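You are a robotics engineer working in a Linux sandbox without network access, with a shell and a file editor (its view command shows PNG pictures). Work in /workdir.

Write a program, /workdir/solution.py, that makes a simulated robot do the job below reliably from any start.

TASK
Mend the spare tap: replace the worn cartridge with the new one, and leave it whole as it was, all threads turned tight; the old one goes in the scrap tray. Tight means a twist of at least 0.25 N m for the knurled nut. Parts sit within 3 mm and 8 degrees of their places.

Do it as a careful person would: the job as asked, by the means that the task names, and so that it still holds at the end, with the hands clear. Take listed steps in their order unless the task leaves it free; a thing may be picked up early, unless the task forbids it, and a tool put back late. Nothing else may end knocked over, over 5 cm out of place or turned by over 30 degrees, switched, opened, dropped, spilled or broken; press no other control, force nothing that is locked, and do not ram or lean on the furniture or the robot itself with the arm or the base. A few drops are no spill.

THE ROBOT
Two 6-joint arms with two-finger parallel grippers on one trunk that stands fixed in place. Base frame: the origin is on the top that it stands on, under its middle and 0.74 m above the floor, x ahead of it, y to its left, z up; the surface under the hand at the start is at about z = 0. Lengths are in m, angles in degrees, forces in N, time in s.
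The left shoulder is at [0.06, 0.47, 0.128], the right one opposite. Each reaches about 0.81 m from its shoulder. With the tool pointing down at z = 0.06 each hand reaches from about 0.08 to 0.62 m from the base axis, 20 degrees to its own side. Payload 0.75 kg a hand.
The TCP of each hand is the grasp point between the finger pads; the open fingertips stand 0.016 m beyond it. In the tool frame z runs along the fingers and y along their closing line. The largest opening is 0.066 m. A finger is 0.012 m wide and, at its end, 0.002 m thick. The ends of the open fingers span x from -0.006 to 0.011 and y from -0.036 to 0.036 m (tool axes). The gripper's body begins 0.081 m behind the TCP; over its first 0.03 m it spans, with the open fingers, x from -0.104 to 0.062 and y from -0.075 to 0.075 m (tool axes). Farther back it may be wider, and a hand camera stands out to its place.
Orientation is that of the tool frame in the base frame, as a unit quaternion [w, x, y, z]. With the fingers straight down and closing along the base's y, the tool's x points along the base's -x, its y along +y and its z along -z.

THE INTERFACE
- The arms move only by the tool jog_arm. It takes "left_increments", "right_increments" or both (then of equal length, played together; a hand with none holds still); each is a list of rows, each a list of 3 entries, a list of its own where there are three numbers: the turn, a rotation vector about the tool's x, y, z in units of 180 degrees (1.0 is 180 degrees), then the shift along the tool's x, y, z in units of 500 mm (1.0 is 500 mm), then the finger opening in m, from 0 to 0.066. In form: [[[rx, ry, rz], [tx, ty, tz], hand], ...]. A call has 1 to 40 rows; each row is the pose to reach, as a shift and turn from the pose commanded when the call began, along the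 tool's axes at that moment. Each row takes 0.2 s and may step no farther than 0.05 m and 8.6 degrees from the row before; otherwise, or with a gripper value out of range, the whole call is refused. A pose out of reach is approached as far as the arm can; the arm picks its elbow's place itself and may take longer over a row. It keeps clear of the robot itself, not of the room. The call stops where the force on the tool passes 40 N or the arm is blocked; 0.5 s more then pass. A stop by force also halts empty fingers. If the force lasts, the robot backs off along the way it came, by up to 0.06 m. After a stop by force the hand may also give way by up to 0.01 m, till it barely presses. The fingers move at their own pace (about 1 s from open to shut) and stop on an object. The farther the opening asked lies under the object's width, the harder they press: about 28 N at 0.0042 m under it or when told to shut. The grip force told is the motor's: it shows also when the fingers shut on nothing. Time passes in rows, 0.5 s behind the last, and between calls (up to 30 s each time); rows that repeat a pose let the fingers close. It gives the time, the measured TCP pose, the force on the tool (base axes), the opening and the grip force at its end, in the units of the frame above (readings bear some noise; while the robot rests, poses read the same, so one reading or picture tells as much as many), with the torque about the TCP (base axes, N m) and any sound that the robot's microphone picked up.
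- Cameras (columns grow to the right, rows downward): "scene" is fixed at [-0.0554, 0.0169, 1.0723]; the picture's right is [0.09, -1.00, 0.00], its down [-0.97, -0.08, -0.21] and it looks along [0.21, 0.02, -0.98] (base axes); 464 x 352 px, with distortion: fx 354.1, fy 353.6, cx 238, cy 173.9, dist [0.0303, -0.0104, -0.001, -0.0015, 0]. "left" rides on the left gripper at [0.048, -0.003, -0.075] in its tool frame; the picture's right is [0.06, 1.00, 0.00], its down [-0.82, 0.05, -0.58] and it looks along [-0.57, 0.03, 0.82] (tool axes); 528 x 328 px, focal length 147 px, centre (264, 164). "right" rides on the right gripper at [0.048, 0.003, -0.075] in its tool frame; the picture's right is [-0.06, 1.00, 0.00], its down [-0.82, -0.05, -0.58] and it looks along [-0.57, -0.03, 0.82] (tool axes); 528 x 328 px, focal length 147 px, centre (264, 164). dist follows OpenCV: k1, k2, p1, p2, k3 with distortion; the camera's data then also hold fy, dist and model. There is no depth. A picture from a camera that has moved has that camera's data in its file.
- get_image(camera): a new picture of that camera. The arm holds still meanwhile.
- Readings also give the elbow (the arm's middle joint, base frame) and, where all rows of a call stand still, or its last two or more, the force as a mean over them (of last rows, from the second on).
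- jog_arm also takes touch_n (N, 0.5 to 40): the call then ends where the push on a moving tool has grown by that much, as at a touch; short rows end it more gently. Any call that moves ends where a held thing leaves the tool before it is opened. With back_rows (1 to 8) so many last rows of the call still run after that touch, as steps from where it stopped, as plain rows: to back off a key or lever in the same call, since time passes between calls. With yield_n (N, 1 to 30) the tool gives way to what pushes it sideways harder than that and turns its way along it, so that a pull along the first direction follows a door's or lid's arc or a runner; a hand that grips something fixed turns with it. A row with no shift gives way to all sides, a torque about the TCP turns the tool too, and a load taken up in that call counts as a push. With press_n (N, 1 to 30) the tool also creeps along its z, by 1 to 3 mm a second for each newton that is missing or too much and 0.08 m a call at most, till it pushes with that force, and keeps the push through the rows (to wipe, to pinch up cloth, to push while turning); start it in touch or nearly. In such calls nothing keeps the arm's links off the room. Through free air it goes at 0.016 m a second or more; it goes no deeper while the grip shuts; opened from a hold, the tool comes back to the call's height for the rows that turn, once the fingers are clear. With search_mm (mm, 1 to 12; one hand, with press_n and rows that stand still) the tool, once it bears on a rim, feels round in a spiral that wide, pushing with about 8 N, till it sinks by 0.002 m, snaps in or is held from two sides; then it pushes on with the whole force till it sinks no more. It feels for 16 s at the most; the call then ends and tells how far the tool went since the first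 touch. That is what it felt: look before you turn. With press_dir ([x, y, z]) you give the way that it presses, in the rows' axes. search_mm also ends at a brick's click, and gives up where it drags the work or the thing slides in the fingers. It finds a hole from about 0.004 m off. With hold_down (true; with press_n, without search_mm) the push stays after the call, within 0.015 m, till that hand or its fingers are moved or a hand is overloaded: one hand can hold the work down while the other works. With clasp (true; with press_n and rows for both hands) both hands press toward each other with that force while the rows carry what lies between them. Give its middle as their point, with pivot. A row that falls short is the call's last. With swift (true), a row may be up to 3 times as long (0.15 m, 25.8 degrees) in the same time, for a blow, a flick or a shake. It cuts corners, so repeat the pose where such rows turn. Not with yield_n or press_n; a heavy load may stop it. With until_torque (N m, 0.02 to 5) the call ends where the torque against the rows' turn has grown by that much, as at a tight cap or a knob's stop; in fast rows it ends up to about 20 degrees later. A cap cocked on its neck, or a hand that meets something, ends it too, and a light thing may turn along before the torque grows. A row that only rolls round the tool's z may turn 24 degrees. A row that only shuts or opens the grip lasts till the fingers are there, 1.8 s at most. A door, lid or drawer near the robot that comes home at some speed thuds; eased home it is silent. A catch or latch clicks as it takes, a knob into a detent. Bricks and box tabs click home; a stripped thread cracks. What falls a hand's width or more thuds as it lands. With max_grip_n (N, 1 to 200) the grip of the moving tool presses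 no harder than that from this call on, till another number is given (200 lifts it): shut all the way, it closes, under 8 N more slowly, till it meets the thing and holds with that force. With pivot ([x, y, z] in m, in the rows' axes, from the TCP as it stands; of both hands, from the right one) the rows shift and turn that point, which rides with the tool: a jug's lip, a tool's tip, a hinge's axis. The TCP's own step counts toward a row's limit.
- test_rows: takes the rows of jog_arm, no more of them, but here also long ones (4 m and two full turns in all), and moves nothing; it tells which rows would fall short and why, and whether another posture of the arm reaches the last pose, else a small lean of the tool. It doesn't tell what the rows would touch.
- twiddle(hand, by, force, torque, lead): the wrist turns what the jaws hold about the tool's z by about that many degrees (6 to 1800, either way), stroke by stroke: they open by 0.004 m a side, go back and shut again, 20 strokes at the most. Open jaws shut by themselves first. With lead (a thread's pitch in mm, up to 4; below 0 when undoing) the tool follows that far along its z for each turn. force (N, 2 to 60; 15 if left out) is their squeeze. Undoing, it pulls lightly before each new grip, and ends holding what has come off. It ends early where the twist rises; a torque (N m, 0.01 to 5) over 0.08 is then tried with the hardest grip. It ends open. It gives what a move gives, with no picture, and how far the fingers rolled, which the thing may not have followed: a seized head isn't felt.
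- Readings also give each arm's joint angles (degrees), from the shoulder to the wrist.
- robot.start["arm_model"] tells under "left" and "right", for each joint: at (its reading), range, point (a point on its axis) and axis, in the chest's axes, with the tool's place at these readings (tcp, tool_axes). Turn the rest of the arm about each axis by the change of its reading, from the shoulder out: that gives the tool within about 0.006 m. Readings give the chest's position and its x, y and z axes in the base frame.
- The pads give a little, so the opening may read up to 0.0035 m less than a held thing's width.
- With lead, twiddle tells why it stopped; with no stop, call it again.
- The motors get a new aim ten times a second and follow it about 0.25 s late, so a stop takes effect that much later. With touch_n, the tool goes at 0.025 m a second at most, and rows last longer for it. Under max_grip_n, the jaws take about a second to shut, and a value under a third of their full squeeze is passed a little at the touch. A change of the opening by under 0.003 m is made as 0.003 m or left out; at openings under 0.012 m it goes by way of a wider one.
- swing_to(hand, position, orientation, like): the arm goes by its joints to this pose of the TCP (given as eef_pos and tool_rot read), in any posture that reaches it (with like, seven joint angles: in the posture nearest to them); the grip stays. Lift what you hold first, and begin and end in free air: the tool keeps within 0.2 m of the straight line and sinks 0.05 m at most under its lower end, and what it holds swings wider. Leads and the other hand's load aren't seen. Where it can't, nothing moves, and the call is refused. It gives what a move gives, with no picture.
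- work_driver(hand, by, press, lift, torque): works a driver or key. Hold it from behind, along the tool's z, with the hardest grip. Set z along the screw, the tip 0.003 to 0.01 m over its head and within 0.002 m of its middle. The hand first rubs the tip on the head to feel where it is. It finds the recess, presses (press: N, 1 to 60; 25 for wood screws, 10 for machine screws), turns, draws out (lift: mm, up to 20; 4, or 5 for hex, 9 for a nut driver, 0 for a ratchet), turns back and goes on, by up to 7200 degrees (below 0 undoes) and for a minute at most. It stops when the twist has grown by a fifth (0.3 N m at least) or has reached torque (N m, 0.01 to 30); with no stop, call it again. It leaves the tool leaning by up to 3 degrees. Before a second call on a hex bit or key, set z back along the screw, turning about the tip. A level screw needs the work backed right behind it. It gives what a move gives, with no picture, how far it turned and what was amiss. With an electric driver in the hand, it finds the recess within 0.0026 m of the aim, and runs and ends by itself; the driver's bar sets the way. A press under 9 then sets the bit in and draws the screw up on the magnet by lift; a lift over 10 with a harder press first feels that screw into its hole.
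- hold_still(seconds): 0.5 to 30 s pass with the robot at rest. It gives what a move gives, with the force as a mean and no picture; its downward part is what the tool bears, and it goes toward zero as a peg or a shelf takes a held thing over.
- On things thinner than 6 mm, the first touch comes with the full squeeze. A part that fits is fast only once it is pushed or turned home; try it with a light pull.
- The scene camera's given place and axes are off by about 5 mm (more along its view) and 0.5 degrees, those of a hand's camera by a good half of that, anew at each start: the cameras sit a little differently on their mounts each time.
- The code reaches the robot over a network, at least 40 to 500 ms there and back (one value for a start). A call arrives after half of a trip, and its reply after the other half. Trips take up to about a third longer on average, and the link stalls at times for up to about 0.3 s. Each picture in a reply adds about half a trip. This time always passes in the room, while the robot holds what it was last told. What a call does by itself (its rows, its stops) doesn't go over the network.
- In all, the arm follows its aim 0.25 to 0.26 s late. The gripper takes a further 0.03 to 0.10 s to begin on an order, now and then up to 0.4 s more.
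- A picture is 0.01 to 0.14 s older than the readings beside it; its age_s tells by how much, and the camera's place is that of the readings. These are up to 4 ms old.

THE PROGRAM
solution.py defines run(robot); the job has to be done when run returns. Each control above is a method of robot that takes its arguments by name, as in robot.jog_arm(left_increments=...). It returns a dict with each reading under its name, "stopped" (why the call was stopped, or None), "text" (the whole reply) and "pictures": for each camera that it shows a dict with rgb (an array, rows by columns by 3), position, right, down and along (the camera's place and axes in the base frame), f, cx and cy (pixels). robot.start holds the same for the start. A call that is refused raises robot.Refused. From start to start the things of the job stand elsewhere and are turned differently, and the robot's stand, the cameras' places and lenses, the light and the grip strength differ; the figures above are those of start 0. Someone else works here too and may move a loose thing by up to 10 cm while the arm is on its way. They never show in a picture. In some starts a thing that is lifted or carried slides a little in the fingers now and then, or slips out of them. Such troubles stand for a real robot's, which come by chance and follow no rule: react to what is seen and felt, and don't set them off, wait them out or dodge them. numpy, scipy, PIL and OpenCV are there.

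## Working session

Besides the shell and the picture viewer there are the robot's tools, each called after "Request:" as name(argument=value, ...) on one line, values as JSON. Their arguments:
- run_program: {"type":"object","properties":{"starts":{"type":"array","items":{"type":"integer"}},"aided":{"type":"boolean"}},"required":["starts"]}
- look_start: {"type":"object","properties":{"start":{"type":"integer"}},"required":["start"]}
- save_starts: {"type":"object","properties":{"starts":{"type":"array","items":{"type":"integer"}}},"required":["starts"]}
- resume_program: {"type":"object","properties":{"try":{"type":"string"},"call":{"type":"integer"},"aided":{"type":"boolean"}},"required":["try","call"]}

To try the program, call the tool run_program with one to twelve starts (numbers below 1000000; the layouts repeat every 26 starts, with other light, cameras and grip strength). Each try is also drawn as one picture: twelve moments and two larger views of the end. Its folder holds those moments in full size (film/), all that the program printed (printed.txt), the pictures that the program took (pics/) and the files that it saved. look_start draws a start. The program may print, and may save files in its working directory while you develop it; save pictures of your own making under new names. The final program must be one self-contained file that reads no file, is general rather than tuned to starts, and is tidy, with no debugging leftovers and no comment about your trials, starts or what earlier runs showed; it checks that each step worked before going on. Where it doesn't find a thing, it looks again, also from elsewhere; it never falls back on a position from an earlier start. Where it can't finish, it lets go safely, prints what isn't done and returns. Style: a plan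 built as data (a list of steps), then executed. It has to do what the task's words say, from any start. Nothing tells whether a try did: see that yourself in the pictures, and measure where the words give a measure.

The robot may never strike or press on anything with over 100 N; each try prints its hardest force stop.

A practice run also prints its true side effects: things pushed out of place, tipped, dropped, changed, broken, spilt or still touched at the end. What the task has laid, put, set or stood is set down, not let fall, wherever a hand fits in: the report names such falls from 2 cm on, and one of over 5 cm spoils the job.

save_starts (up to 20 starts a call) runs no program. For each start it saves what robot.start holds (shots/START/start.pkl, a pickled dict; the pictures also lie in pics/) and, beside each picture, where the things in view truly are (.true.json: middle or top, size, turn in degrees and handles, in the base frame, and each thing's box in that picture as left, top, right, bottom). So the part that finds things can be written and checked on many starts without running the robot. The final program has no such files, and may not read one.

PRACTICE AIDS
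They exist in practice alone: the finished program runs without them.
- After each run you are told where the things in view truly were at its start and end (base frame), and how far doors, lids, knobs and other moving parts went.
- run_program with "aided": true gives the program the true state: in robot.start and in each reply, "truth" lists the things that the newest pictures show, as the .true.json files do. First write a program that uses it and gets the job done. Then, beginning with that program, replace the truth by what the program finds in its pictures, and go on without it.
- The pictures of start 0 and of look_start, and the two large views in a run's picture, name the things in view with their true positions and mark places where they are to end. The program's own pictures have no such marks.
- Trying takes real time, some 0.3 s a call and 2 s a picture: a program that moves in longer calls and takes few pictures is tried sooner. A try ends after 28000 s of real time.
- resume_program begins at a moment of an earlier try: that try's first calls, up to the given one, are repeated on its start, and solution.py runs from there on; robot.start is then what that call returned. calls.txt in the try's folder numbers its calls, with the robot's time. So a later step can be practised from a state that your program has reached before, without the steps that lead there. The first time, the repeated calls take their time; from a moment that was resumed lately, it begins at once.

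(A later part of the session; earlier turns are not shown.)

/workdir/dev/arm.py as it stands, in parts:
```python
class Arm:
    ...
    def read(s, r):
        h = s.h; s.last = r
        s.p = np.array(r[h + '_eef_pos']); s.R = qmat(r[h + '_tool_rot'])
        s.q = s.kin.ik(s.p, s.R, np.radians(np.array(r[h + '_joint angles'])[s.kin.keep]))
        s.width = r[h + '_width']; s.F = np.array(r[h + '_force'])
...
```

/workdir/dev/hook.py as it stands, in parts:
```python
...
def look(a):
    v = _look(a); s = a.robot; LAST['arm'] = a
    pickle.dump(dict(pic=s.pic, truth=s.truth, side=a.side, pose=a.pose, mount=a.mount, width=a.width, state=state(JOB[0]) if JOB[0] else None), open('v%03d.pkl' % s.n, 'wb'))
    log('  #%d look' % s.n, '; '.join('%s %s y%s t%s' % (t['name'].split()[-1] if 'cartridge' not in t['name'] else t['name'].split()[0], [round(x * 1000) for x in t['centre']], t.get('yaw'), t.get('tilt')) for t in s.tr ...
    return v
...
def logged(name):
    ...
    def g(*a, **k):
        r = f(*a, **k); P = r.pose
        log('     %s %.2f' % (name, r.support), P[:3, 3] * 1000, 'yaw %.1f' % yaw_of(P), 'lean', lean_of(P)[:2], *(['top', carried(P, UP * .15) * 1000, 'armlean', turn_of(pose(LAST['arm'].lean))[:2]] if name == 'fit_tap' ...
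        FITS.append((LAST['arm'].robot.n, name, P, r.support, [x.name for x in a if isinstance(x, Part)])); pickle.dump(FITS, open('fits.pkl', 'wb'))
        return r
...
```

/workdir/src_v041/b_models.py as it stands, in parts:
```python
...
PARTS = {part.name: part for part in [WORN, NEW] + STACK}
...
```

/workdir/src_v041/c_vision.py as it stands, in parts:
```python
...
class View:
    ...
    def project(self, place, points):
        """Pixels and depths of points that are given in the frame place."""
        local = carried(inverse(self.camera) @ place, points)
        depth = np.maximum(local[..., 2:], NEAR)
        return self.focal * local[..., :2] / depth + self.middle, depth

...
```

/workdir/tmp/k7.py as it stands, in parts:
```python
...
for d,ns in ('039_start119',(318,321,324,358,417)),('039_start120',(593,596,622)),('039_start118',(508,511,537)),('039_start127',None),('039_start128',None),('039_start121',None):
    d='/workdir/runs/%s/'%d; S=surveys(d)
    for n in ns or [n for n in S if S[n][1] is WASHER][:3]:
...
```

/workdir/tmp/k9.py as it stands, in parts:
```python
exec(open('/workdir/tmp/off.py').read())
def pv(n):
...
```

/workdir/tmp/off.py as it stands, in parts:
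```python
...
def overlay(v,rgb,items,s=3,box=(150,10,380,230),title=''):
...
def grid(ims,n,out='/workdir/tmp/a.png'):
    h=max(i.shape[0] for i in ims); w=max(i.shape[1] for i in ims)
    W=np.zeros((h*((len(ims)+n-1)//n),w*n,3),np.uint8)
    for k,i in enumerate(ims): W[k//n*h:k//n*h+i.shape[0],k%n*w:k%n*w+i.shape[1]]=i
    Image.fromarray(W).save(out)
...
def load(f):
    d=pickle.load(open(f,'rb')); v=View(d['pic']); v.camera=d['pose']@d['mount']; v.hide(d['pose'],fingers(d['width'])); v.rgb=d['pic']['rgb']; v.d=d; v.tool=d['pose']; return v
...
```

```bash
cd /workdir; W=200 ./lv 041_start144 washer 329 404 | grep -v "fit_loose\|survey\|likely" | head -30; echo; W=230 ./lv 041_start142 cover 819 975 | grep -v "survey" | head -80
```

```text
!! DROP thrust washer [228 -41 246]
!! take off the thrust washer: the thrust washer has left the fingers
 > take_hanging right thrust washer
 #333 look washer [229, -45, 156] y-115 t33
 fit_hanging 0.38 [226 -38 139]
 < take_hanging False
 #336 look washer [229, -45, 156] y-115 t33
 #339 look 
 #344 look washer [229, -45, 156] y-115 t33
 #349 look washer [229, -45, 156] y-115 t33
 #354 look washer [229, -45, 156] y-115 t33
 #357 look washer [229, -45, 156] y-115 t33
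 #362 look washer [229, -45, 156] y-115 t33
 #365 look washer [229, -45, 156] y-115 t33
 #368 look washer [229, -45, 156] y-115 t33
 #373 look washer [229, -45, 156] y-115 t33
 #376 look washer [229, -45, 156] y-115 t33
 #379 look washer [229, -45, 156] y-115 t33
 #382 look washer [229, -45, 156] y-115 t33
 < find_loose 0.68 [196 178 13] t90; 0.17 [200 182 23] t90; 0.13 [211 179 9] t0; 0.11 [207 182 23] t92
 < choose (Grasp(stage=2, yaw=180, pitch=0, grip=Grip(height=0.002, width=0.033)), 0)
 #385 look washer [229, -45, 156] y-115 t33
 > take left thrust washer
!! take off the thrust washer: the fingers did not get the thrust washer

!! DROP dome cover [285 -369 243]
!! put on the dome cover: the dome cover has left the fingers
 #823 look cover [271, -321, 24] y-18 t180
 likely dome cover 11 spots 3.1s: 0.65 [274 -309 23] t90; 0.65 [274 -309 20] t1; 0.64 [275 -308 28] t178; 0.58 [274 -308 22] t90; 0.56 [271 -310 22] t90
 #826 look cover [271, -321, 24] y-18 t180
 likely dome cover 1 spots 1.8s: 0.76 [269 -312 24] t178; 0.67 [261 -315 21] t88; 0.55 [282 -313 30] t140; 0.55 [263 -310 34] t91; 0.55 [271 -312 23] t2
 fit_loose 0.61 [275 -308 49]
 fit_loose 0.63 [252 -302 17]
 fit_loose 0.56 [274 -309 45]
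 fit_loose 0.56 [296 -313 28]
 fit_loose 0.64 [273 -308 -5]
 fit_loose 0.56 [269 -313 46]
 fit_loose 0.50 [256 -291 28]
 fit_loose 0.57 [273 -304 54]
 < find_loose 0.68 [269 -312 24] t178; 0.65 [261 -315 21] t88; 0.59 [271 -312 23] t2; 0.55 [282 -313 30] t140; 0.55 [263 -310 34] t91
 < choose (Grasp(stage=2, yaw=-30, pitch=-20, grip=Grip(height=0.023, width=0.053)), 0)
 #829 look cover [271, -321, 24] y-18 t180
 fit_loose 0.72 [274 -313 49]
 fit_loose 0.65 [252 -306 27]
 fit_loose 0.56 [274 -311 5]
 fit_loose 0.47 [264 -313 41]
 fit_loose 0.55 [293 -317 33]
 > take right dome cover
 #841 look cover [271, -320, 24] y-19 t180
 fit_held 0.69 [13 -0 -12]
 > park right
 > parking right right
 < parking 1.7s (array([300.0, -376.9, 34]), 103, 90, 61)
 > set_down right
 #845 look cover [285, -347, 75] y103 t101
 fit_held 0.58 [13 -0 -12]
 > release right
 #868 look cover [285, -355, 27] y9 t90
 likely dome cover 1 spots 1.7s: 0.82 [290 -347 24] t85; 0.77 [284 -347 23] t91; 0.77 [286 -346 23] t90; 0.72 [286 -348 22] t88; 0.32 [286 -348 26] t2
 < find_loose 0.77 [286 -346 23] t90; 0.62 [290 -347 24] t85; 0.57 [284 -347 23] t91; 0.52 [286 -348 22] t88; 0.12 [286 -348 26] t2
 < choose (Grasp(stage=2, yaw=180, pitch=0, grip=Grip(height=0.023, width=0.053)), 0)
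 #871 look cover [285, -355, 27] y9 t90
 fit_loose 0.48 [285 -373 25]
 fit_loose 0.47 [260 -357 26]
 fit_loose 0.50 [308 -362 17]
 fit_loose 0.58 [281 -334 17]
 fit_loose 0.33 [283 -356 -5]
 > take right dome cover
 #883 look cover [286, -355, 27] y9 t90
 fit_held 0.41 [-24 -0 8]
 > park right
 > parking right right
 < parking 0.5s (array([326.4, -366.3, 26]), 90, 90, -151)
 > set_down right
 #887 look cover [311, -382, 76] y24 t87
 fit_held 0.61 [-24 0 11]
 > release right
 #909 look cover [305, -385, 27] y-54 t90
 likely dome cover 1 spots 1.8s: 0.71 [315 -377 23] t88; 0.56 [316 -379 21] t90; 0.52 [315 -367 22] t91; 0.34 [308 -362 38] t133; 0.33 [314 -389 33] t133
 < find_loose 0.51 [315 -377 23] t88; 0.36 [316 -379 21] t90; 0.32 [315 -367 22] t91; 0.14 [308 -362 38] t133; 0.13 [314 -389 33] t133
 #912 look cover [305, -385, 27] y-54 t90
 likely dome cover 6 spots 2.6s: 0.70 [312 -375 27] t92; 0.63 [315 -374 32] t91; 0.62 [323 -404 33] t90; 0.61 [314 -375 22] t92; 0.49 [303 -360 28] t137
 #915 look cover [305, -385, 27] y-54 t90
 likely dome cover 1 spots 1.8s: 0.77 [315 -377 24] t88; 0.56 [312 -373 22] t91; 0.53 [315 -378 27] t90; 0.42 [313 -368 27] t90; 0.33 [315 -388 28] t135
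 fit_loose 0.49 [302 -355 16]
 fit_loose 0.62 [294 -388 17]
 fit_loose 0.45 [323 -395 21]
 fit_loose 0.62 [303 -356 21]
 fit_loose 0.44 [309 -366 41]
 fit_loose 0.34 [309 -364 58]
 fit_loose 0.33 [309 -363 47]
 fit_loose 0.34 [312 -365 -5]
 < find_loose 0.63 [315 -377 24] t88; 0.59 [312 -373 22] t91; 0.52 [313 -368 27] t90; 0.49 [315 -378 27] t90; 0.38 [315 -388 28] t135
 < choose (Grasp(stage=1, yaw=0, pitch=-20, grip=Grip(height=0.023, width=0.053)), 0)
 #918 look cover [305, -385, 27] y-54 t90
 fit_loose 0.57 [304 -359 17]
 fit_loose 0.54 [296 -391 18]
 fit_loose 0.59 [306 -357 29]
 fit_loose 0.56 [326 -399 21]
 fit_loose 0.31 [311 -368 38]
 > take right dome cover
!! put on the dome cover: the fingers did not get the dome cover
 #939 look cover [329, -373, 27] y-167 t90
 likely dome cover 6 spots 2.9s: 0.78 [339 -368 27] t93; 0.63 [337 -368 22] t91; 0.48 [334 -346 28] t134; 0.46 [341 -365 23] t92; 0.42 [331 -374 33] t131
 #942 look cover [329, -373, 27] y-167 t90
```

```bash
cd /workdir; export OMP_NUM_THREADS=1 OPENBLAS_NUM_THREADS=1; W=230 ./lv 041_start142 cover 940 1030 | grep -v "survey" | head -44;  cat > tmp/y9.py <<'E'
exec(open('/workdir/tmp/off.py').read())
ims=[]
for a in sys.argv[1:]:
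    if '_' in a: d='/workdir/runs/%s/'%a.split(':')[0].replace('_','_start'); name=a.split(':')[1]; continue
    v=load(d+'v%03d.pkl'%int(a)); t=next((t for t in v.d['truth'] or [] if name in t['name'] and 'centre' in t),None)
    p=v.project(np.eye(4),[t['centre']])[0][0] if t else np.array([264,120]); half=68; x=int(np.clip(p[0],half,528-half)); y=int(np.clip(p[1],half,328-half))
    F=[f for f in pickle.load(open(d+'fits.pkl','rb')) if f[0]==int(a) and f[4]]
    ims.append(overlay(v,v.rgb,[(F[0][2],PARTS[F[0][4][0]].solids)] if F else [],3,(x-half,y-half,x+half,y+half),d[-4:-1]+':'+a))
grid(ims,4)
E
python3 tmp/y9.py 041_144:washer 333 041_142:cover 868 871 915 918 942 945 1030
```

```text
 #942 look cover [329, -373, 27] y-167 t90
 likely dome cover 1 spots 1.7s: 0.49 [337 -357 27] t90; 0.46 [337 -358 27] t89; 0.30 [337 -380 28] t134; 0.28 [337 -363 19] t179; 0.27 [340 -348 32] t130
 fit_loose 0.48 [346 -388 24]
 fit_loose 0.75 [330 -345 31]
 fit_loose 0.40 [335 -358 37]
 fit_loose 0.37 [335 -356 40]
 fit_loose 0.42 [335 -363 44]
 fit_loose 0.34 [335 -358 -2]
 < find_loose 0.61 [337 -358 27] t89; 0.49 [337 -357 27] t90; 0.35 [337 -380 28] t134; 0.35 [340 -348 32] t130; 0.33 [337 -363 19] t179
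 < choose (Grasp(stage=1, yaw=180, pitch=50, grip=Grip(height=0.023, width=0.053)), 0)
 #945 look cover [329, -373, 27] y-167 t90
 fit_loose 0.20 [332 -339 32]
 fit_loose 0.21 [348 -377 34]
 fit_loose 0.30 [333 -343 38]
 fit_loose 0.23 [326 -350 49]
 fit_loose 0.25 [332 -351 36]
!! put on the dome cover: the dome cover is not as it seemed
 #948 look cover [329, -373, 27] y-167 t90
 likely dome cover 6 spots 2.5s: 0.75 [339 -367 32] t92; 0.62 [337 -368 22] t90; 0.58 [333 -356 22] t91; 0.48 [334 -343 38] t135; 0.47 [341 -364 27] t92
 #951 look cover [329, -373, 27] y-167 t90
 likely dome cover 1 spots 1.9s: 0.63 [340 -370 20] t90; 0.56 [340 -367 23] t91; 0.49 [340 -367 24] t90; 0.38 [336 -358 28] t90; 0.30 [342 -377 26] t133
 fit_loose 0.62 [315 -377 20]
 fit_loose 0.79 [330 -348 18]
 fit_loose 0.48 [345 -389 21]
 fit_loose 0.60 [358 -360 24]
 fit_loose 0.42 [335 -356 45]
 fit_loose 0.40 [332 -356 56]
 fit_loose 0.36 [335 -360 -11]
 fit_loose 0.30 [335 -356 42]
 < find_loose 0.68 [340 -367 23] t91; 0.63 [340 -370 20] t90; 0.49 [336 -358 28] t90; 0.49 [340 -367 24] t90; 0.36 [342 -377 26] t133
 < choose (Grasp(stage=1, yaw=0, pitch=-35, grip=Grip(height=0.023, width=0.053)), 1)
 #954 look cover [329, -373, 27] y-167 t90
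 fit_loose 0.61 [336 -349 22]
 fit_loose 0.63 [322 -379 19]
 fit_loose 0.63 [365 -363 20]
 fit_loose 0.54 [351 -392 21]
 fit_loose 0.35 [338 -361 36]
 > take right dome cover
!! put on the dome cover: the fingers did not get the dome cover
 #975 look cover [341, -371, 27] y-163 t90
 likely dome cover 7 spots 3.2s: 0.59 [350 -367 22] t93; 0.54 [348 -367 22] t90; 0.51 [348 -345 28] t137; 0.43 [351 -361 33] t92; 0.42 [356 -343 28] t135
 #978 look cover [341, -371, 27] y-163 t90
 likely dome cover 1 spots 2.0s: 0.57 [350 -358 21] t89; 0.48 [349 -355 27] t91; 0.36 [348 -355 32] t90; 0.27 [351 -347 33] t135; 0.27 [345 -362 24] t175
 fit_loose 0.61 [326 -374 18]
```

View /workdir/tmp/a.png

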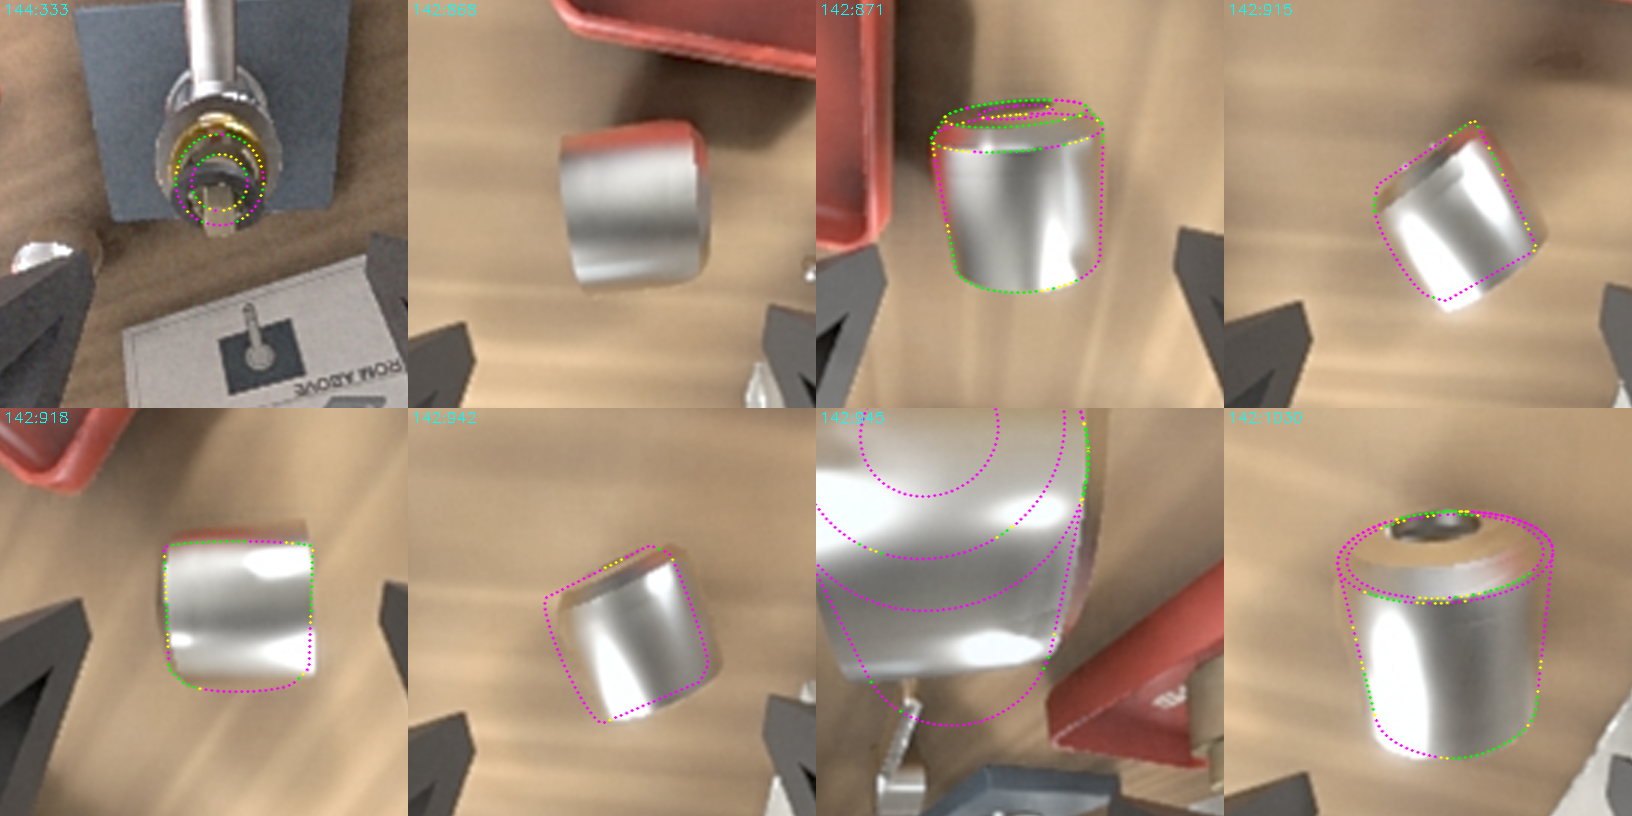

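```bash
cd /workdir && ls && wc -l src/*.py && cat final.sh && cat build.sh
```

```text
__pycache__
build.sh
dev
ed.py
ev
final.sh
lg
lv
pics
runs
shots
solution.py
solution_040.py
src
src_v020
src_v030
src_v033
src_v034
src_v035
src_v036
src_v037
src_v039
src_v040
src_v041
start0
tmp
  108 src/a_head.py
  161 src/b_models.py
  414 src/c_vision.py
  231 src/d_arm.py
   93 src/e_grasps.py
  770 src/f_job.py
 1777 total
#!/bin/bash
cd /workdir; cat src/*.py | python3 -c "
import sys,re
s=sys.stdin.read()
s=re.sub(r'\n+(# -{64} )',r'\n\n\n\1',s)
open('solution.py','w').write(s.rstrip()+'\n')"; python3 -m py_compile solution.py; wc -l solution.py
#!/bin/bash
# build.sh [state file] [until] [extra file] [first step for a v file]
cd /workdir
cat src/*.py dev/hook.py > solution.py
if [ -n "$1" ] && [ "$1" != - ]; then python3 -c "
import sys,zlib,base64,pickle
d=pickle.load(open('$1','rb'))
if isinstance(d,dict): d=(int('$1'.split('/v')[-1][:-4]),${4:-99},d['state'])
import os
b=os.path.dirname('$1')+'/before.pkl'
if os.path.exists(b): d[2]['refs']=pickle.load(open(b,'rb'))
print('RESUME = %r' % base64.b64encode(zlib.compress(pickle.dumps(d))).decode()); print('call', d[0], file=sys.stderr)" >> solution.py; fi
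[ -n "$2" ] && echo "UNTIL = $2" >> solution.py
[ -n "$3" ] && [ "$3" != - ] && cat $3 >> solution.py
python3 -m py_compile solution.py
```

```bash
cd /workdir && cat src/f_job.py | head -420
```

```text
# ---------------------------------------------------------------- the job

Mark = namedtuple('Mark', 'name tint size height yaws least')
PLATE = Mark('tap', (5, 0, 0, 0, -1.1), (.12, .15), .015, range(-42, 43, 6), .15)
SCRAP = Mark('scrap tray', (0, 5, 0, 0, -.5), (.13, .11), .015, range(-45, 46, 15), .3)
FRESH = Mark('new cartridge', (5, 0, 0, 0, -1.5), (.03, .03), .02, [0], .15)
Sight = namedtuple('Sight', 'arm view relief fits')
HOVER = .228
LIKELY, SURE, CERTAIN, CLEAR = .25, .4, .52, .6  # shares of a model's edges that are found in the picture
TIGHT = .46  # N m: the twist asked for, the wrist's own friction and a margin
STROKE = 300
THREAD = 900  # a nut that stops after less of a turn is not down on the cartridge
NUDGES = .0015 * np.array([(0, 0), (1, 0), (-1, 0), (0, 1), (0, -1)])
OUTLOOKS = {(x, y): shift(ahead, y, .27) @ pointing_down(0, pitch)  # by the spot that each shows best
            for y in (-.3, -.1, .1, .3) for x, ahead, pitch in ((.34, .36, 0), (.22, .3, -14), (.1, .22, -28))}
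TILES = TABLE[8:205:17, 24:420:17].reshape(-1, 3)
TILE = TABLE[:17:2, :17:2].reshape(-1, 3) - TABLE[8, 8] + UP * .01


class Job:
    """What is known of the tap and the loose things, and the steps of the repair."""

    def __init__(self, robot):
        self.left, self.right = Arm(robot, 'left'), Arm(robot, 'right')
        self.refusal = robot.Refused
        self.main = self.right  # the arm that works on the tap
        self.eye = None  # the arm that has last measured it
        self.mounted = [WORN] + STACK
        self.tap = self.leaflet = None
        self.bare = np.zeros(TABLE.shape[:2], bool)
        self.before = {}  # the picture from each outlook before the work began
        self.places = {}  # the last known pose of each loose part
        self.resting = set()  # those that should still rest as they were left
        self.failures = []  # the tool's poses in the grasps that have failed since the last good one
        self.turned = 0

    # -------------------------------------------- the room

    @property
    def holder(self):
        return next((arm for arm in (self.left, self.right) if arm.part), None)

    def other(self, arm):
        return self.left if arm is self.right else self.right

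    def nearer(self, place):
        return self.left if place[1, 3] > 0 else self.right

    def clear(self, arm):
        """Takes a hand out of the way."""
        home = shift(.3, .39 * arm.outward, .28) @ pointing_down()
        if np.linalg.norm((home - arm.pose)[:3, 3]) > .03:
            arm.travel(home)

    def things(self, but=None):
        """The poses and solids of all that is known to stand on the table."""
        loose = [(place, PARTS[name].solids) for name, place in self.places.items() if not but or name != but.name]
        return [(np.eye(4), TRUNK), (self.tap, tap_model(self.mounted)), (self.leaflet, LEAFLET)] + loose

    def floor(self, point, doubt=0.):
        """The heights that the ground may have round a point: the table's, or that of the tap's plate."""
        outside = (abs(carried(inverse(self.tap), point)) - BODY[0].corners.max(0))[:2].max()
        return [.002] * int(outside >= -doubt) + [PLATE_TOP] * int(outside < doubt)

    def leave(self, part, place):
        self.places[part.name] = place
        self.resting.add(part.name)

    def failed_at(self, place):
        return [tool for tool in self.failures if apart(tool, place) < .035]

    def stretch(self, arm, yaw=None):
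        """The hand's yaw against the tap, and how far it has to swing its fingers ahead to reach over it."""
        yaw = heading(self.tap[:3, 3] - arm.shoulder) - yaw_of(self.tap) if yaw is None else yaw
        for pitch in range(0, 55, 5):
            if arm.shortfall(raised(self.tap @ pointing_down(yaw, pitch), CRUISE + .01)) is None:
                return yaw, pitch
        raise Trouble(f'the tap is out of the {arm.side} arm\'s reach')

    def approach(self, arm, part):
        """The hand's yaw and pitch at the tap for a part."""
        return self.stretch(arm, -90) if part is NEW else self.stretch(arm) if part is WORN else (0, 0)

    # -------------------------------------------- looking at the tap and the table

    def look(self, arm, fresh=False):
        """Takes a picture; a part in the fingers is measured in it, and then left out."""
        view = arm.look()
        if arm.part:
            found = fit_held(view, arm.pose, arm.hold, arm.part, fresh)
            if found.support > LIKELY:
                arm.hold = found.pose
            view.hide(arm.pose @ arm.hold, arm.part.solids)
        return view

    def look_from(self, arm, x, y, z, pitch=0.):
        self.clear(self.other(arm))
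        arm.travel(arm.within(shift(x, y, z) @ pointing_down(0, pitch)))
        return self.look(arm)

    def sightings(self, mark, outlooks):
        """Looks for a patch of colour from one outlook after the other."""
        for arm, x, y in outlooks:
            view = self.look_from(arm, x, y, .27, -8)
            if mark is not PLATE:
                view.hide(self.tap, [Solid('plate', box((-.08, .08), (-.095, .095), (0, .02)))] + BODY[1:])
            found = view.patch(mark.tint, mark.size, mark.height, mark.yaws)
            if found.support > mark.least:
                yield found.pose

    def find_tap(self):
        outlooks = [(self.right, .28, -.12), (self.left, .28, .12), (self.right, .2, -.22), (self.left, .36, .16)]
        for guess in self.sightings(PLATE, outlooks):
            arm = self.nearer(guess)
            view = self.look_from(arm, *guess[:2, 3], .25)
            found = fit_tap(view, guess, self.mounted, .05, np.arange(-48, 49, 6) - yaw_of(guess))
            if found.support > SURE:
                self.tap = arm.straighten(found.pose)
                self.main = self.nearer(self.tap)
                return
        raise Trouble('the tap is not to be seen')

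    def over_tap(self, arm, yaw=0., pitch=0.):
        """Brings a hand to where its camera shows the whole tap."""
        self.clear(self.other(arm))
        hover = arm.within(raised(self.tap @ turn(UP * yaw) @ shift(-.004 * pitch) @ pointing_down(0, pitch), HOVER))
        change = inverse(hover) @ arm.pose
        if np.linalg.norm(change[:3, 3]) > .008 or np.linalg.norm(turn_of(change)) > 2:
            arm.travel(hover)

    def see_tap(self, arm, yaw=0., pitch=0.):
        """Measures the tap, and the hand's lean by it; gives the picture."""
        reaches = iter([.012, .03, .12])
        reach = next(reaches)
        for _ in range(6):
            self.over_tap(arm, yaw, pitch)
            view = self.look(arm)
            guess, rise = (self.tap, .004) if arm.level is None else (raised(self.tap, arm.level), .0002)
            leans = (-5, 0, 5) if arm.leaning else (0,)
            found = best(fit_tap(view, turn((x, y, 0), arm.pose[:3, 3]) @ guess, self.mounted, reach,
                                 range(-30, 31, 6) if reach > .1 else (0,), rise) for x in leans for y in leans)
            if found.support < CERTAIN:
                reach = next(reaches, reach)
                continue
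            before, self.tap = self.tap, arm.straighten(found.pose)
            view.camera, self.eye = arm.pose @ arm.mount, arm
            if abs(self.tap[1, 3]) > .04:
                self.main = self.nearer(self.tap)
            if apart(before, self.tap) < .012 and not arm.leaning:
                return view
            reach = .012
        raise Trouble('the tap does not look as it should')

    def find_leaflet(self):
        for ahead, pitch in (.02, 25), (.05, 15), (-.02, 35):
            view = self.look_from(self.main, self.tap[0, 3] + ahead, self.tap[1, 3], .26, pitch)
            view.hide(self.tap, tap_model(self.mounted))
            support, self.leaflet = fit_leaflet(view, self.tap)
            if support > SURE:
                return
        raise Trouble('the leaflet is not to be seen')

    def map_table(self, arm=None, outlooks=((.24, .25, -8), (.35, .29, 0))):
        arm = arm or self.main
        for x, y, pitch in outlooks:
            view = self.look_from(arm, x, y * arm.outward, .28, pitch)
            view.hide(self.tap, tap_model(self.mounted))
            self.bare |= view.wood()

    def survey(self, outlook, but=None):
        """The picture from an outlook, with the joints always set alike, and without the known things."""
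        place = OUTLOOKS[outlook]
        arm = self.nearer(place)
        self.clear(self.other(arm))
        arm.opening = OPEN
        arm.travel(pose(arm.lean @ place[:3, :3], place[:3, 3]))
        view = arm.look()
        self.leave_out(view, but)
        return view

    def note_table(self):
        arm = self.other(self.main)
        self.see_tap(arm, *self.stretch(arm))
        for outlook in sorted(OUTLOOKS, key=lambda outlook: outlook[1] * self.main.outward):
            self.before[outlook] = self.survey(outlook)
        self.see_tap(self.main)

    def find_tray(self):
        arm = self.right
        for tray in self.sightings(SCRAP, [(arm, .21, -.24), (arm, .28, -.3), (arm, .26, -.14)]):
            return tray
        raise Trouble('the scrap tray is not to be seen')

    def find_new(self):
        arm = self.left
        for guess in self.sightings(FRESH, [(arm, .22, .2), (arm, .2, .12), (arm, .24, .3)]):
            if sight := self.find_loose(arm, NEW, guess):
                self.leave(NEW, sight.fits[0].pose)
                return
        raise Trouble('the new cartridge is not to be seen')

    # -------------------------------------------- looking for a part

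    def leave_out(self, view, part):
        """Leaves all known things but this part out of a picture; gives their relief as the picture places them."""
        things = []
        for place, solids in self.things(part):
            found = view.slide(place, solids, .024)
            things.append((found.pose if found.support > .33 else place, solids))
        for place, solids in things:
            view.hide(place, [solid for solid in solids if solid.name != 'plate'], border=3)
        if part and part is not WASHER:
            view.hide(things[1][0], PLATE_EDGES, border=3)
        return Relief(things, self.bare | view.wood())

    def look_closely(self, arm, part, point, yaw=None):
        """Takes a picture of a point of the ground from as near as the hand gets with nothing in the way."""
        def hindrance(tool):
            sight = np.linspace(point + UP * .012, (tool @ arm.mount)[:3, 3], 40)
            return relief.tightness(*arm.outlines(tool, OPEN)), relief.tightness(sight) > 2

        self.clear(self.other(arm))
        relief = Relief(self.things(part), self.bare)
        to_tap, outward = self.tap[:3, 3] - point, heading(point - arm.shoulder)
        if yaw is None:
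            yaw = heading(to_tap) if np.linalg.norm(to_tap) < .12 else 0
        tools = [shift(*point) @ pointing_down(*angles) @ shift(z=-distance) for distance in (.12, .15, .18, .21)
                 for angles in ((yaw, 0), (yaw, 20), (outward, 20), (outward, 40), (outward, -20))]
        arm.opening = OPEN
        arm.travel(min([*filter(arm.reaches, tools), arm.above(tools[0])], key=hindrance))
        return arm.look()

    def find_loose(self, arm, part, guess, changes=None):
        """Looks whether a part is near a place, and how it may rest there; gives None if it is not.

        What it seems to be has to show in a picture of the table's changes too, if there is one.
        """
        def support(fit):
            if changes:
                other = fit_loose(changes, fit.pose, part, .025)
                return (fit.support + other.support * changes.novelty(other.pose, part.solids)) / 2
            return fit.support - .2 * (not rests_alike(fit.pose, guess))

        middle = middle_of(part, guess)
        spots = [np.array([*middle[:2], height]) for height in self.floor(middle, .02)]
        view = self.look_closely(arm, part, spots[0])
        relief = self.leave_out(view, part)
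        fits = ranked(Fit(support(fit), fit.pose) for fit in likely_poses(view, spots, part, .03)[:8])
        return Sight(arm, view, relief, fits[:5]) if fits[0].support > SURE else None

    def clues(self, part):
        """Where a part seems to be, the near places first; each with the picture of changes that shows it."""
        last = self.places[part.name][:2, 3]
        doubtful = []
        for outlook in sorted(OUTLOOKS, key=lambda outlook: math.dist(outlook, last)):
            view = self.survey(outlook, part)
            if part is WASHER:  # it is too like the tap's plate to show there as a change
                spots = carried(self.tap, box((-.05, 0, .05), (-.05, 0, .05), [PLATE_TOP]))
                yield from ((place, None) for support, place in likely_poses(view, spots, part, .027)
                            if support > CLEAR and not is_lying(place))
            view.keep_changes(self.before[outlook], part is NEW)
            tiles = [tile for tile in TILES if math.dist(tile[:2], outlook) < .28 and len(view.tints(tile + TILE)) > 3]
            spots = [tile + UP * height for tile in tiles for height in self.floor(tile, .03)]
            fits = ranked(Fit(support * view.novelty(place, part.solids), place)
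                          for support, place in likely_poses(view, spots, part, .027))[:5]
            yield from ((place, view) for support, place in fits if support > CERTAIN)
            doubtful += [Fit(support, (place, view)) for support, place in fits if LIKELY < support <= CERTAIN]
        yield from (clue for _, clue in ranked(doubtful)[:12])

    def take_hanging(self, arm, part, least, tries):
        """Takes a part from the tap if it seems to have fallen on to it; tells whether it has."""
        if len(self.failed_at(self.tap)) >= tries:
            return False
        self.over_tap(arm, *self.approach(arm, part))
        view = arm.look()
        support, place = fit_hanging(view, self.tap @ shift(z=part.seat), part)
        if support < least or part is WASHER and not has_washer(view, place, self.tap):
            return False
        self.pull(arm, part, place)
        return True

    def find_rib(self, sight):
        """The pose of the standing new cartridge by its rib, which is looked for from several sides; or None."""
        view, place = sight.view, sight.fits[0].pose
        for yaw in -30, -120, 60, None:
            rib = rib_of(view, place)
            if rib.support > .1:
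                return rib.pose
            if yaw is not None:
                view = self.look_closely(sight.arm, NEW, place[:3, 3], yaw)
                place = fit_loose(view, place, NEW, .012).pose
        return None

    # -------------------------------------------- taking

    def take(self, arm, part, place, tool, grip, feel=0.):
        """Comes down on a part and grips it; with feel, the fingertips first find what it stands on."""
        self.failures.append(tool)
        if arm.lower(tool, feel):
            if arm.height > tool[2, 3] + .005 + feel / 3:
                arm.rise(arm.height + .05)
                raise Trouble(f'the fingers met something on their way to the {part.name}')
            place = shift(z=arm.height - tool[2, 3]) @ place
            arm.ease()
        opening = arm.opening
        arm.grip(0.)
        if abs(arm.width - grip.width + .001) > .002:
            arm.grip(max(opening_for(arm.width), opening))
            arm.rise(arm.height + .05)
            raise Trouble(f'the fingers did not get the {part.name}')
        arm.part, arm.hold, arm.span = part, pinched(inverse(arm.pose) @ place, grip), arm.width
        self.places.pop(part.name, None)
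        self.resting.discard(part.name)
        self.failures.clear()
        self.look(arm, True)
        return place

    def pull(self, arm, part, place):
        """Lifts a part off the tap; gives where it was found. A thin part that hangs high is gripped deep."""
        yaw, pitch = self.approach(arm, part)
        feel = .006 * (part is RING)
        deeper = np.clip((place - self.tap)[2, 3] - part.seat, 0, .004) * (part.height < .01)
        yaw += yaw_of(place if part.keyed else self.tap)
        askew = tilt_of(place) > 15 and not part.keyed and part is not WORN
        if askew:  # the fingers close along the line that it has tipped about
            yaw += (heading(place[:3, 2]) - yaw + 90) % 180 - 90
        tool = holding(carried(place, UP * part.grip.height) - UP * deeper, yaw, pitch)
        arm.opening = .037 if feel and not askew else opening_for(part.grip.width)
        if askew or part is HANDLE and abs(wrapped(yaw - yaw_of(self.tap))) > 10 or apart(tool, arm.pose) > .015:
            arm.travel(raised(tool, max(HOVER, tool[2, 3] + .03)))
        place = self.take(arm, part, place, tool, part.grip, feel)
        arm.ready = part is WORN or tilt_of(place) < 8 and not (part.keyed and place[2, 3] > part.seat + .01)
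        if self.mounted and self.mounted[-1].name == part.name:
            self.mounted.pop()
        if not arm.rise(HOVER + .01, part.entry):
            arm.lower(tool, .005)
            self.release(arm)
            self.mounted.append(PARTS[part.name])
            raise Trouble(f'the {part.name} does not come off')
        return place

    def feasible(self, arm, part, place, relief, stage=OVERTURNED):
        """The grasps up to this stage that an arm can make: the cost of each, how tight it is, and the tool's pose."""
        for cost, grasp in grasps(part, place, self.approach(arm, part) if part is NEW else (0, 0)):
            tool, width = tool_for(part, place, grasp), grasp.grip.width
            if grasp.stage <= stage and arm.reaches(tool) and arm.reaches(shift(z=APPROACH) @ tool):
                tightness = relief.tightness(*arm.outlines(tool, width, opening_for(width)))
                if tightness < len(Relief.MARGINS):
                    yield cost, tightness, grasp, tool

    def choose(self, sight, part, place, least):
        """The best grasp from the least stage on, and how tight it is. The fingers want even ground to come down on."""
        arm, view = sight.arm, copy.deepcopy(sight.view)
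        view.hide(place, part.solids)
        lowest = carried(place, corners_of(part.solids))[:, 2].min()
        around = view.tints(np.vstack([circle(part.waists[0].width / 2 + gap, lowest) for gap in (.008, .016, .024)])
                            + middle_of(part, place) * [1, 1, 0])
        options = []
        for cost, tightness, grasp, tool in self.feasible(arm, part, place, sight.relief):
            across = np.outer([-1, 1], grasp.grip.width / 2 + np.arange(.004, .026, .003))
            landing = box(np.linspace(-.012, .012, 7), across.flat, [0])
            tints = view.tints(carried(standing([*carried(tool, PAD)[:2], lowest], heading(tool[:3, 1]) + 90), landing))
            clutter = np.sum(~alike(tints - np.median(around, 0))) / len(landing) if len(around) else 0
            failed = sum(np.linalg.norm(turn_of(inverse(tool) @ other)) < 25 for other in self.failed_at(tool))
            tips = carried(tool, blades(opening_for(grasp.grip.width)))
            off_plate = is_low(part, place) and max(self.floor(tip)[0] for tip in tips[:12]) < lowest - .012
            cost += (0, 10, 40, 150)[tightness] + 150 * sight.relief.crowding(tips, lowest) + 60 * off_plate
            cost += 400 * max(clutter - .06, 0) * (tool[2, 3] < lowest + .045) + 40 * failed
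            if grasp.stage >= least:
                options.append((cost, grasp, tightness))
        return min(options)[1:] if options else (None, len(Relief.MARGINS))

    def make_room(self, arm, part, place):
        """Moves aside a parked part that hems in the part at place."""
        def gap(other):
            outline = carried(self.places[other.name], corners_of(other.solids))
            return np.linalg.norm((outline - middle)[:, :2], axis=1).min()

        middle = middle_of(part, place) * [1, 1, 0]
        nearest = min((other for other in STACK if other.name in self.resting - {part.name}), key=gap, default=None)
        if nearest and gap(nearest) < part.waists[0].width / 2 + .03:
            self.fetch(arm, nearest)
            self.bare &= np.linalg.norm(TABLE - middle, axis=-1) > .08
            self.park(arm)
            raise Trouble(f'the {part.name} was hemmed in')

    def pick(self, sight, part):
        """Takes a loose part. A second look, from over the grasp, settles how it rests."""
        arm = sight.arm
        self.clear(self.other(arm))
        for looks in 1, 2, 3:
            place, least = sight.fits[0].pose, READY
            self.places[part.name] = place
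            if part is NEW and tilt_of(place) < 10:
                rib = self.find_rib(sight)
                place, least = (place, UPRIGHT) if rib is None else (rib, READY)
            grasp, tightness = self.choose(sight, part, place, least)
            hard = tightness > 1 or sight.fits[0].support < CLEAR or self.failed_at(place)
            if hard and part.name not in self.resting:
                self.make_room(arm, part, place)
            if not grasp:
                self.failures += [place] * 2
                raise Trouble(f'there is no way to take the {part.name}')
            tool, arm.opening = tool_for(part, place, grasp), opening_for(grasp.grip.width)
            top = carried(place, corners_of(part.solids))[:, 2].max()
            arm.travel(raised(tool, top + .044), tightness > 0)
            view = arm.look()
            relief = self.leave_out(view, part)
            again = [fit_loose(view, fit.pose, part, .016) for fit in sight.fits]
            fits = [Fit((looks * old.support + new.support) / (looks + 1), new.pose)
                    for old, new in zip(sight.fits, again)]
            sight = Sight(arm, view, relief, ranked(fits))
            if sight.fits[0] is fits[0]:
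                break
        if sight.fits[0] is not fits[0] or again[0].support < SURE:
            self.failures += [tool] * 2
            raise Trouble(f'the {part.name} is not as it seemed')
        yaw = yaw_of(place if part is NEW else fits[0].pose) if part.keyed else grasp.yaw
        place = self.grounded(view, part, fits[0].pose, yaw) if tilt_of(place) < 10 else fits[0].pose
```

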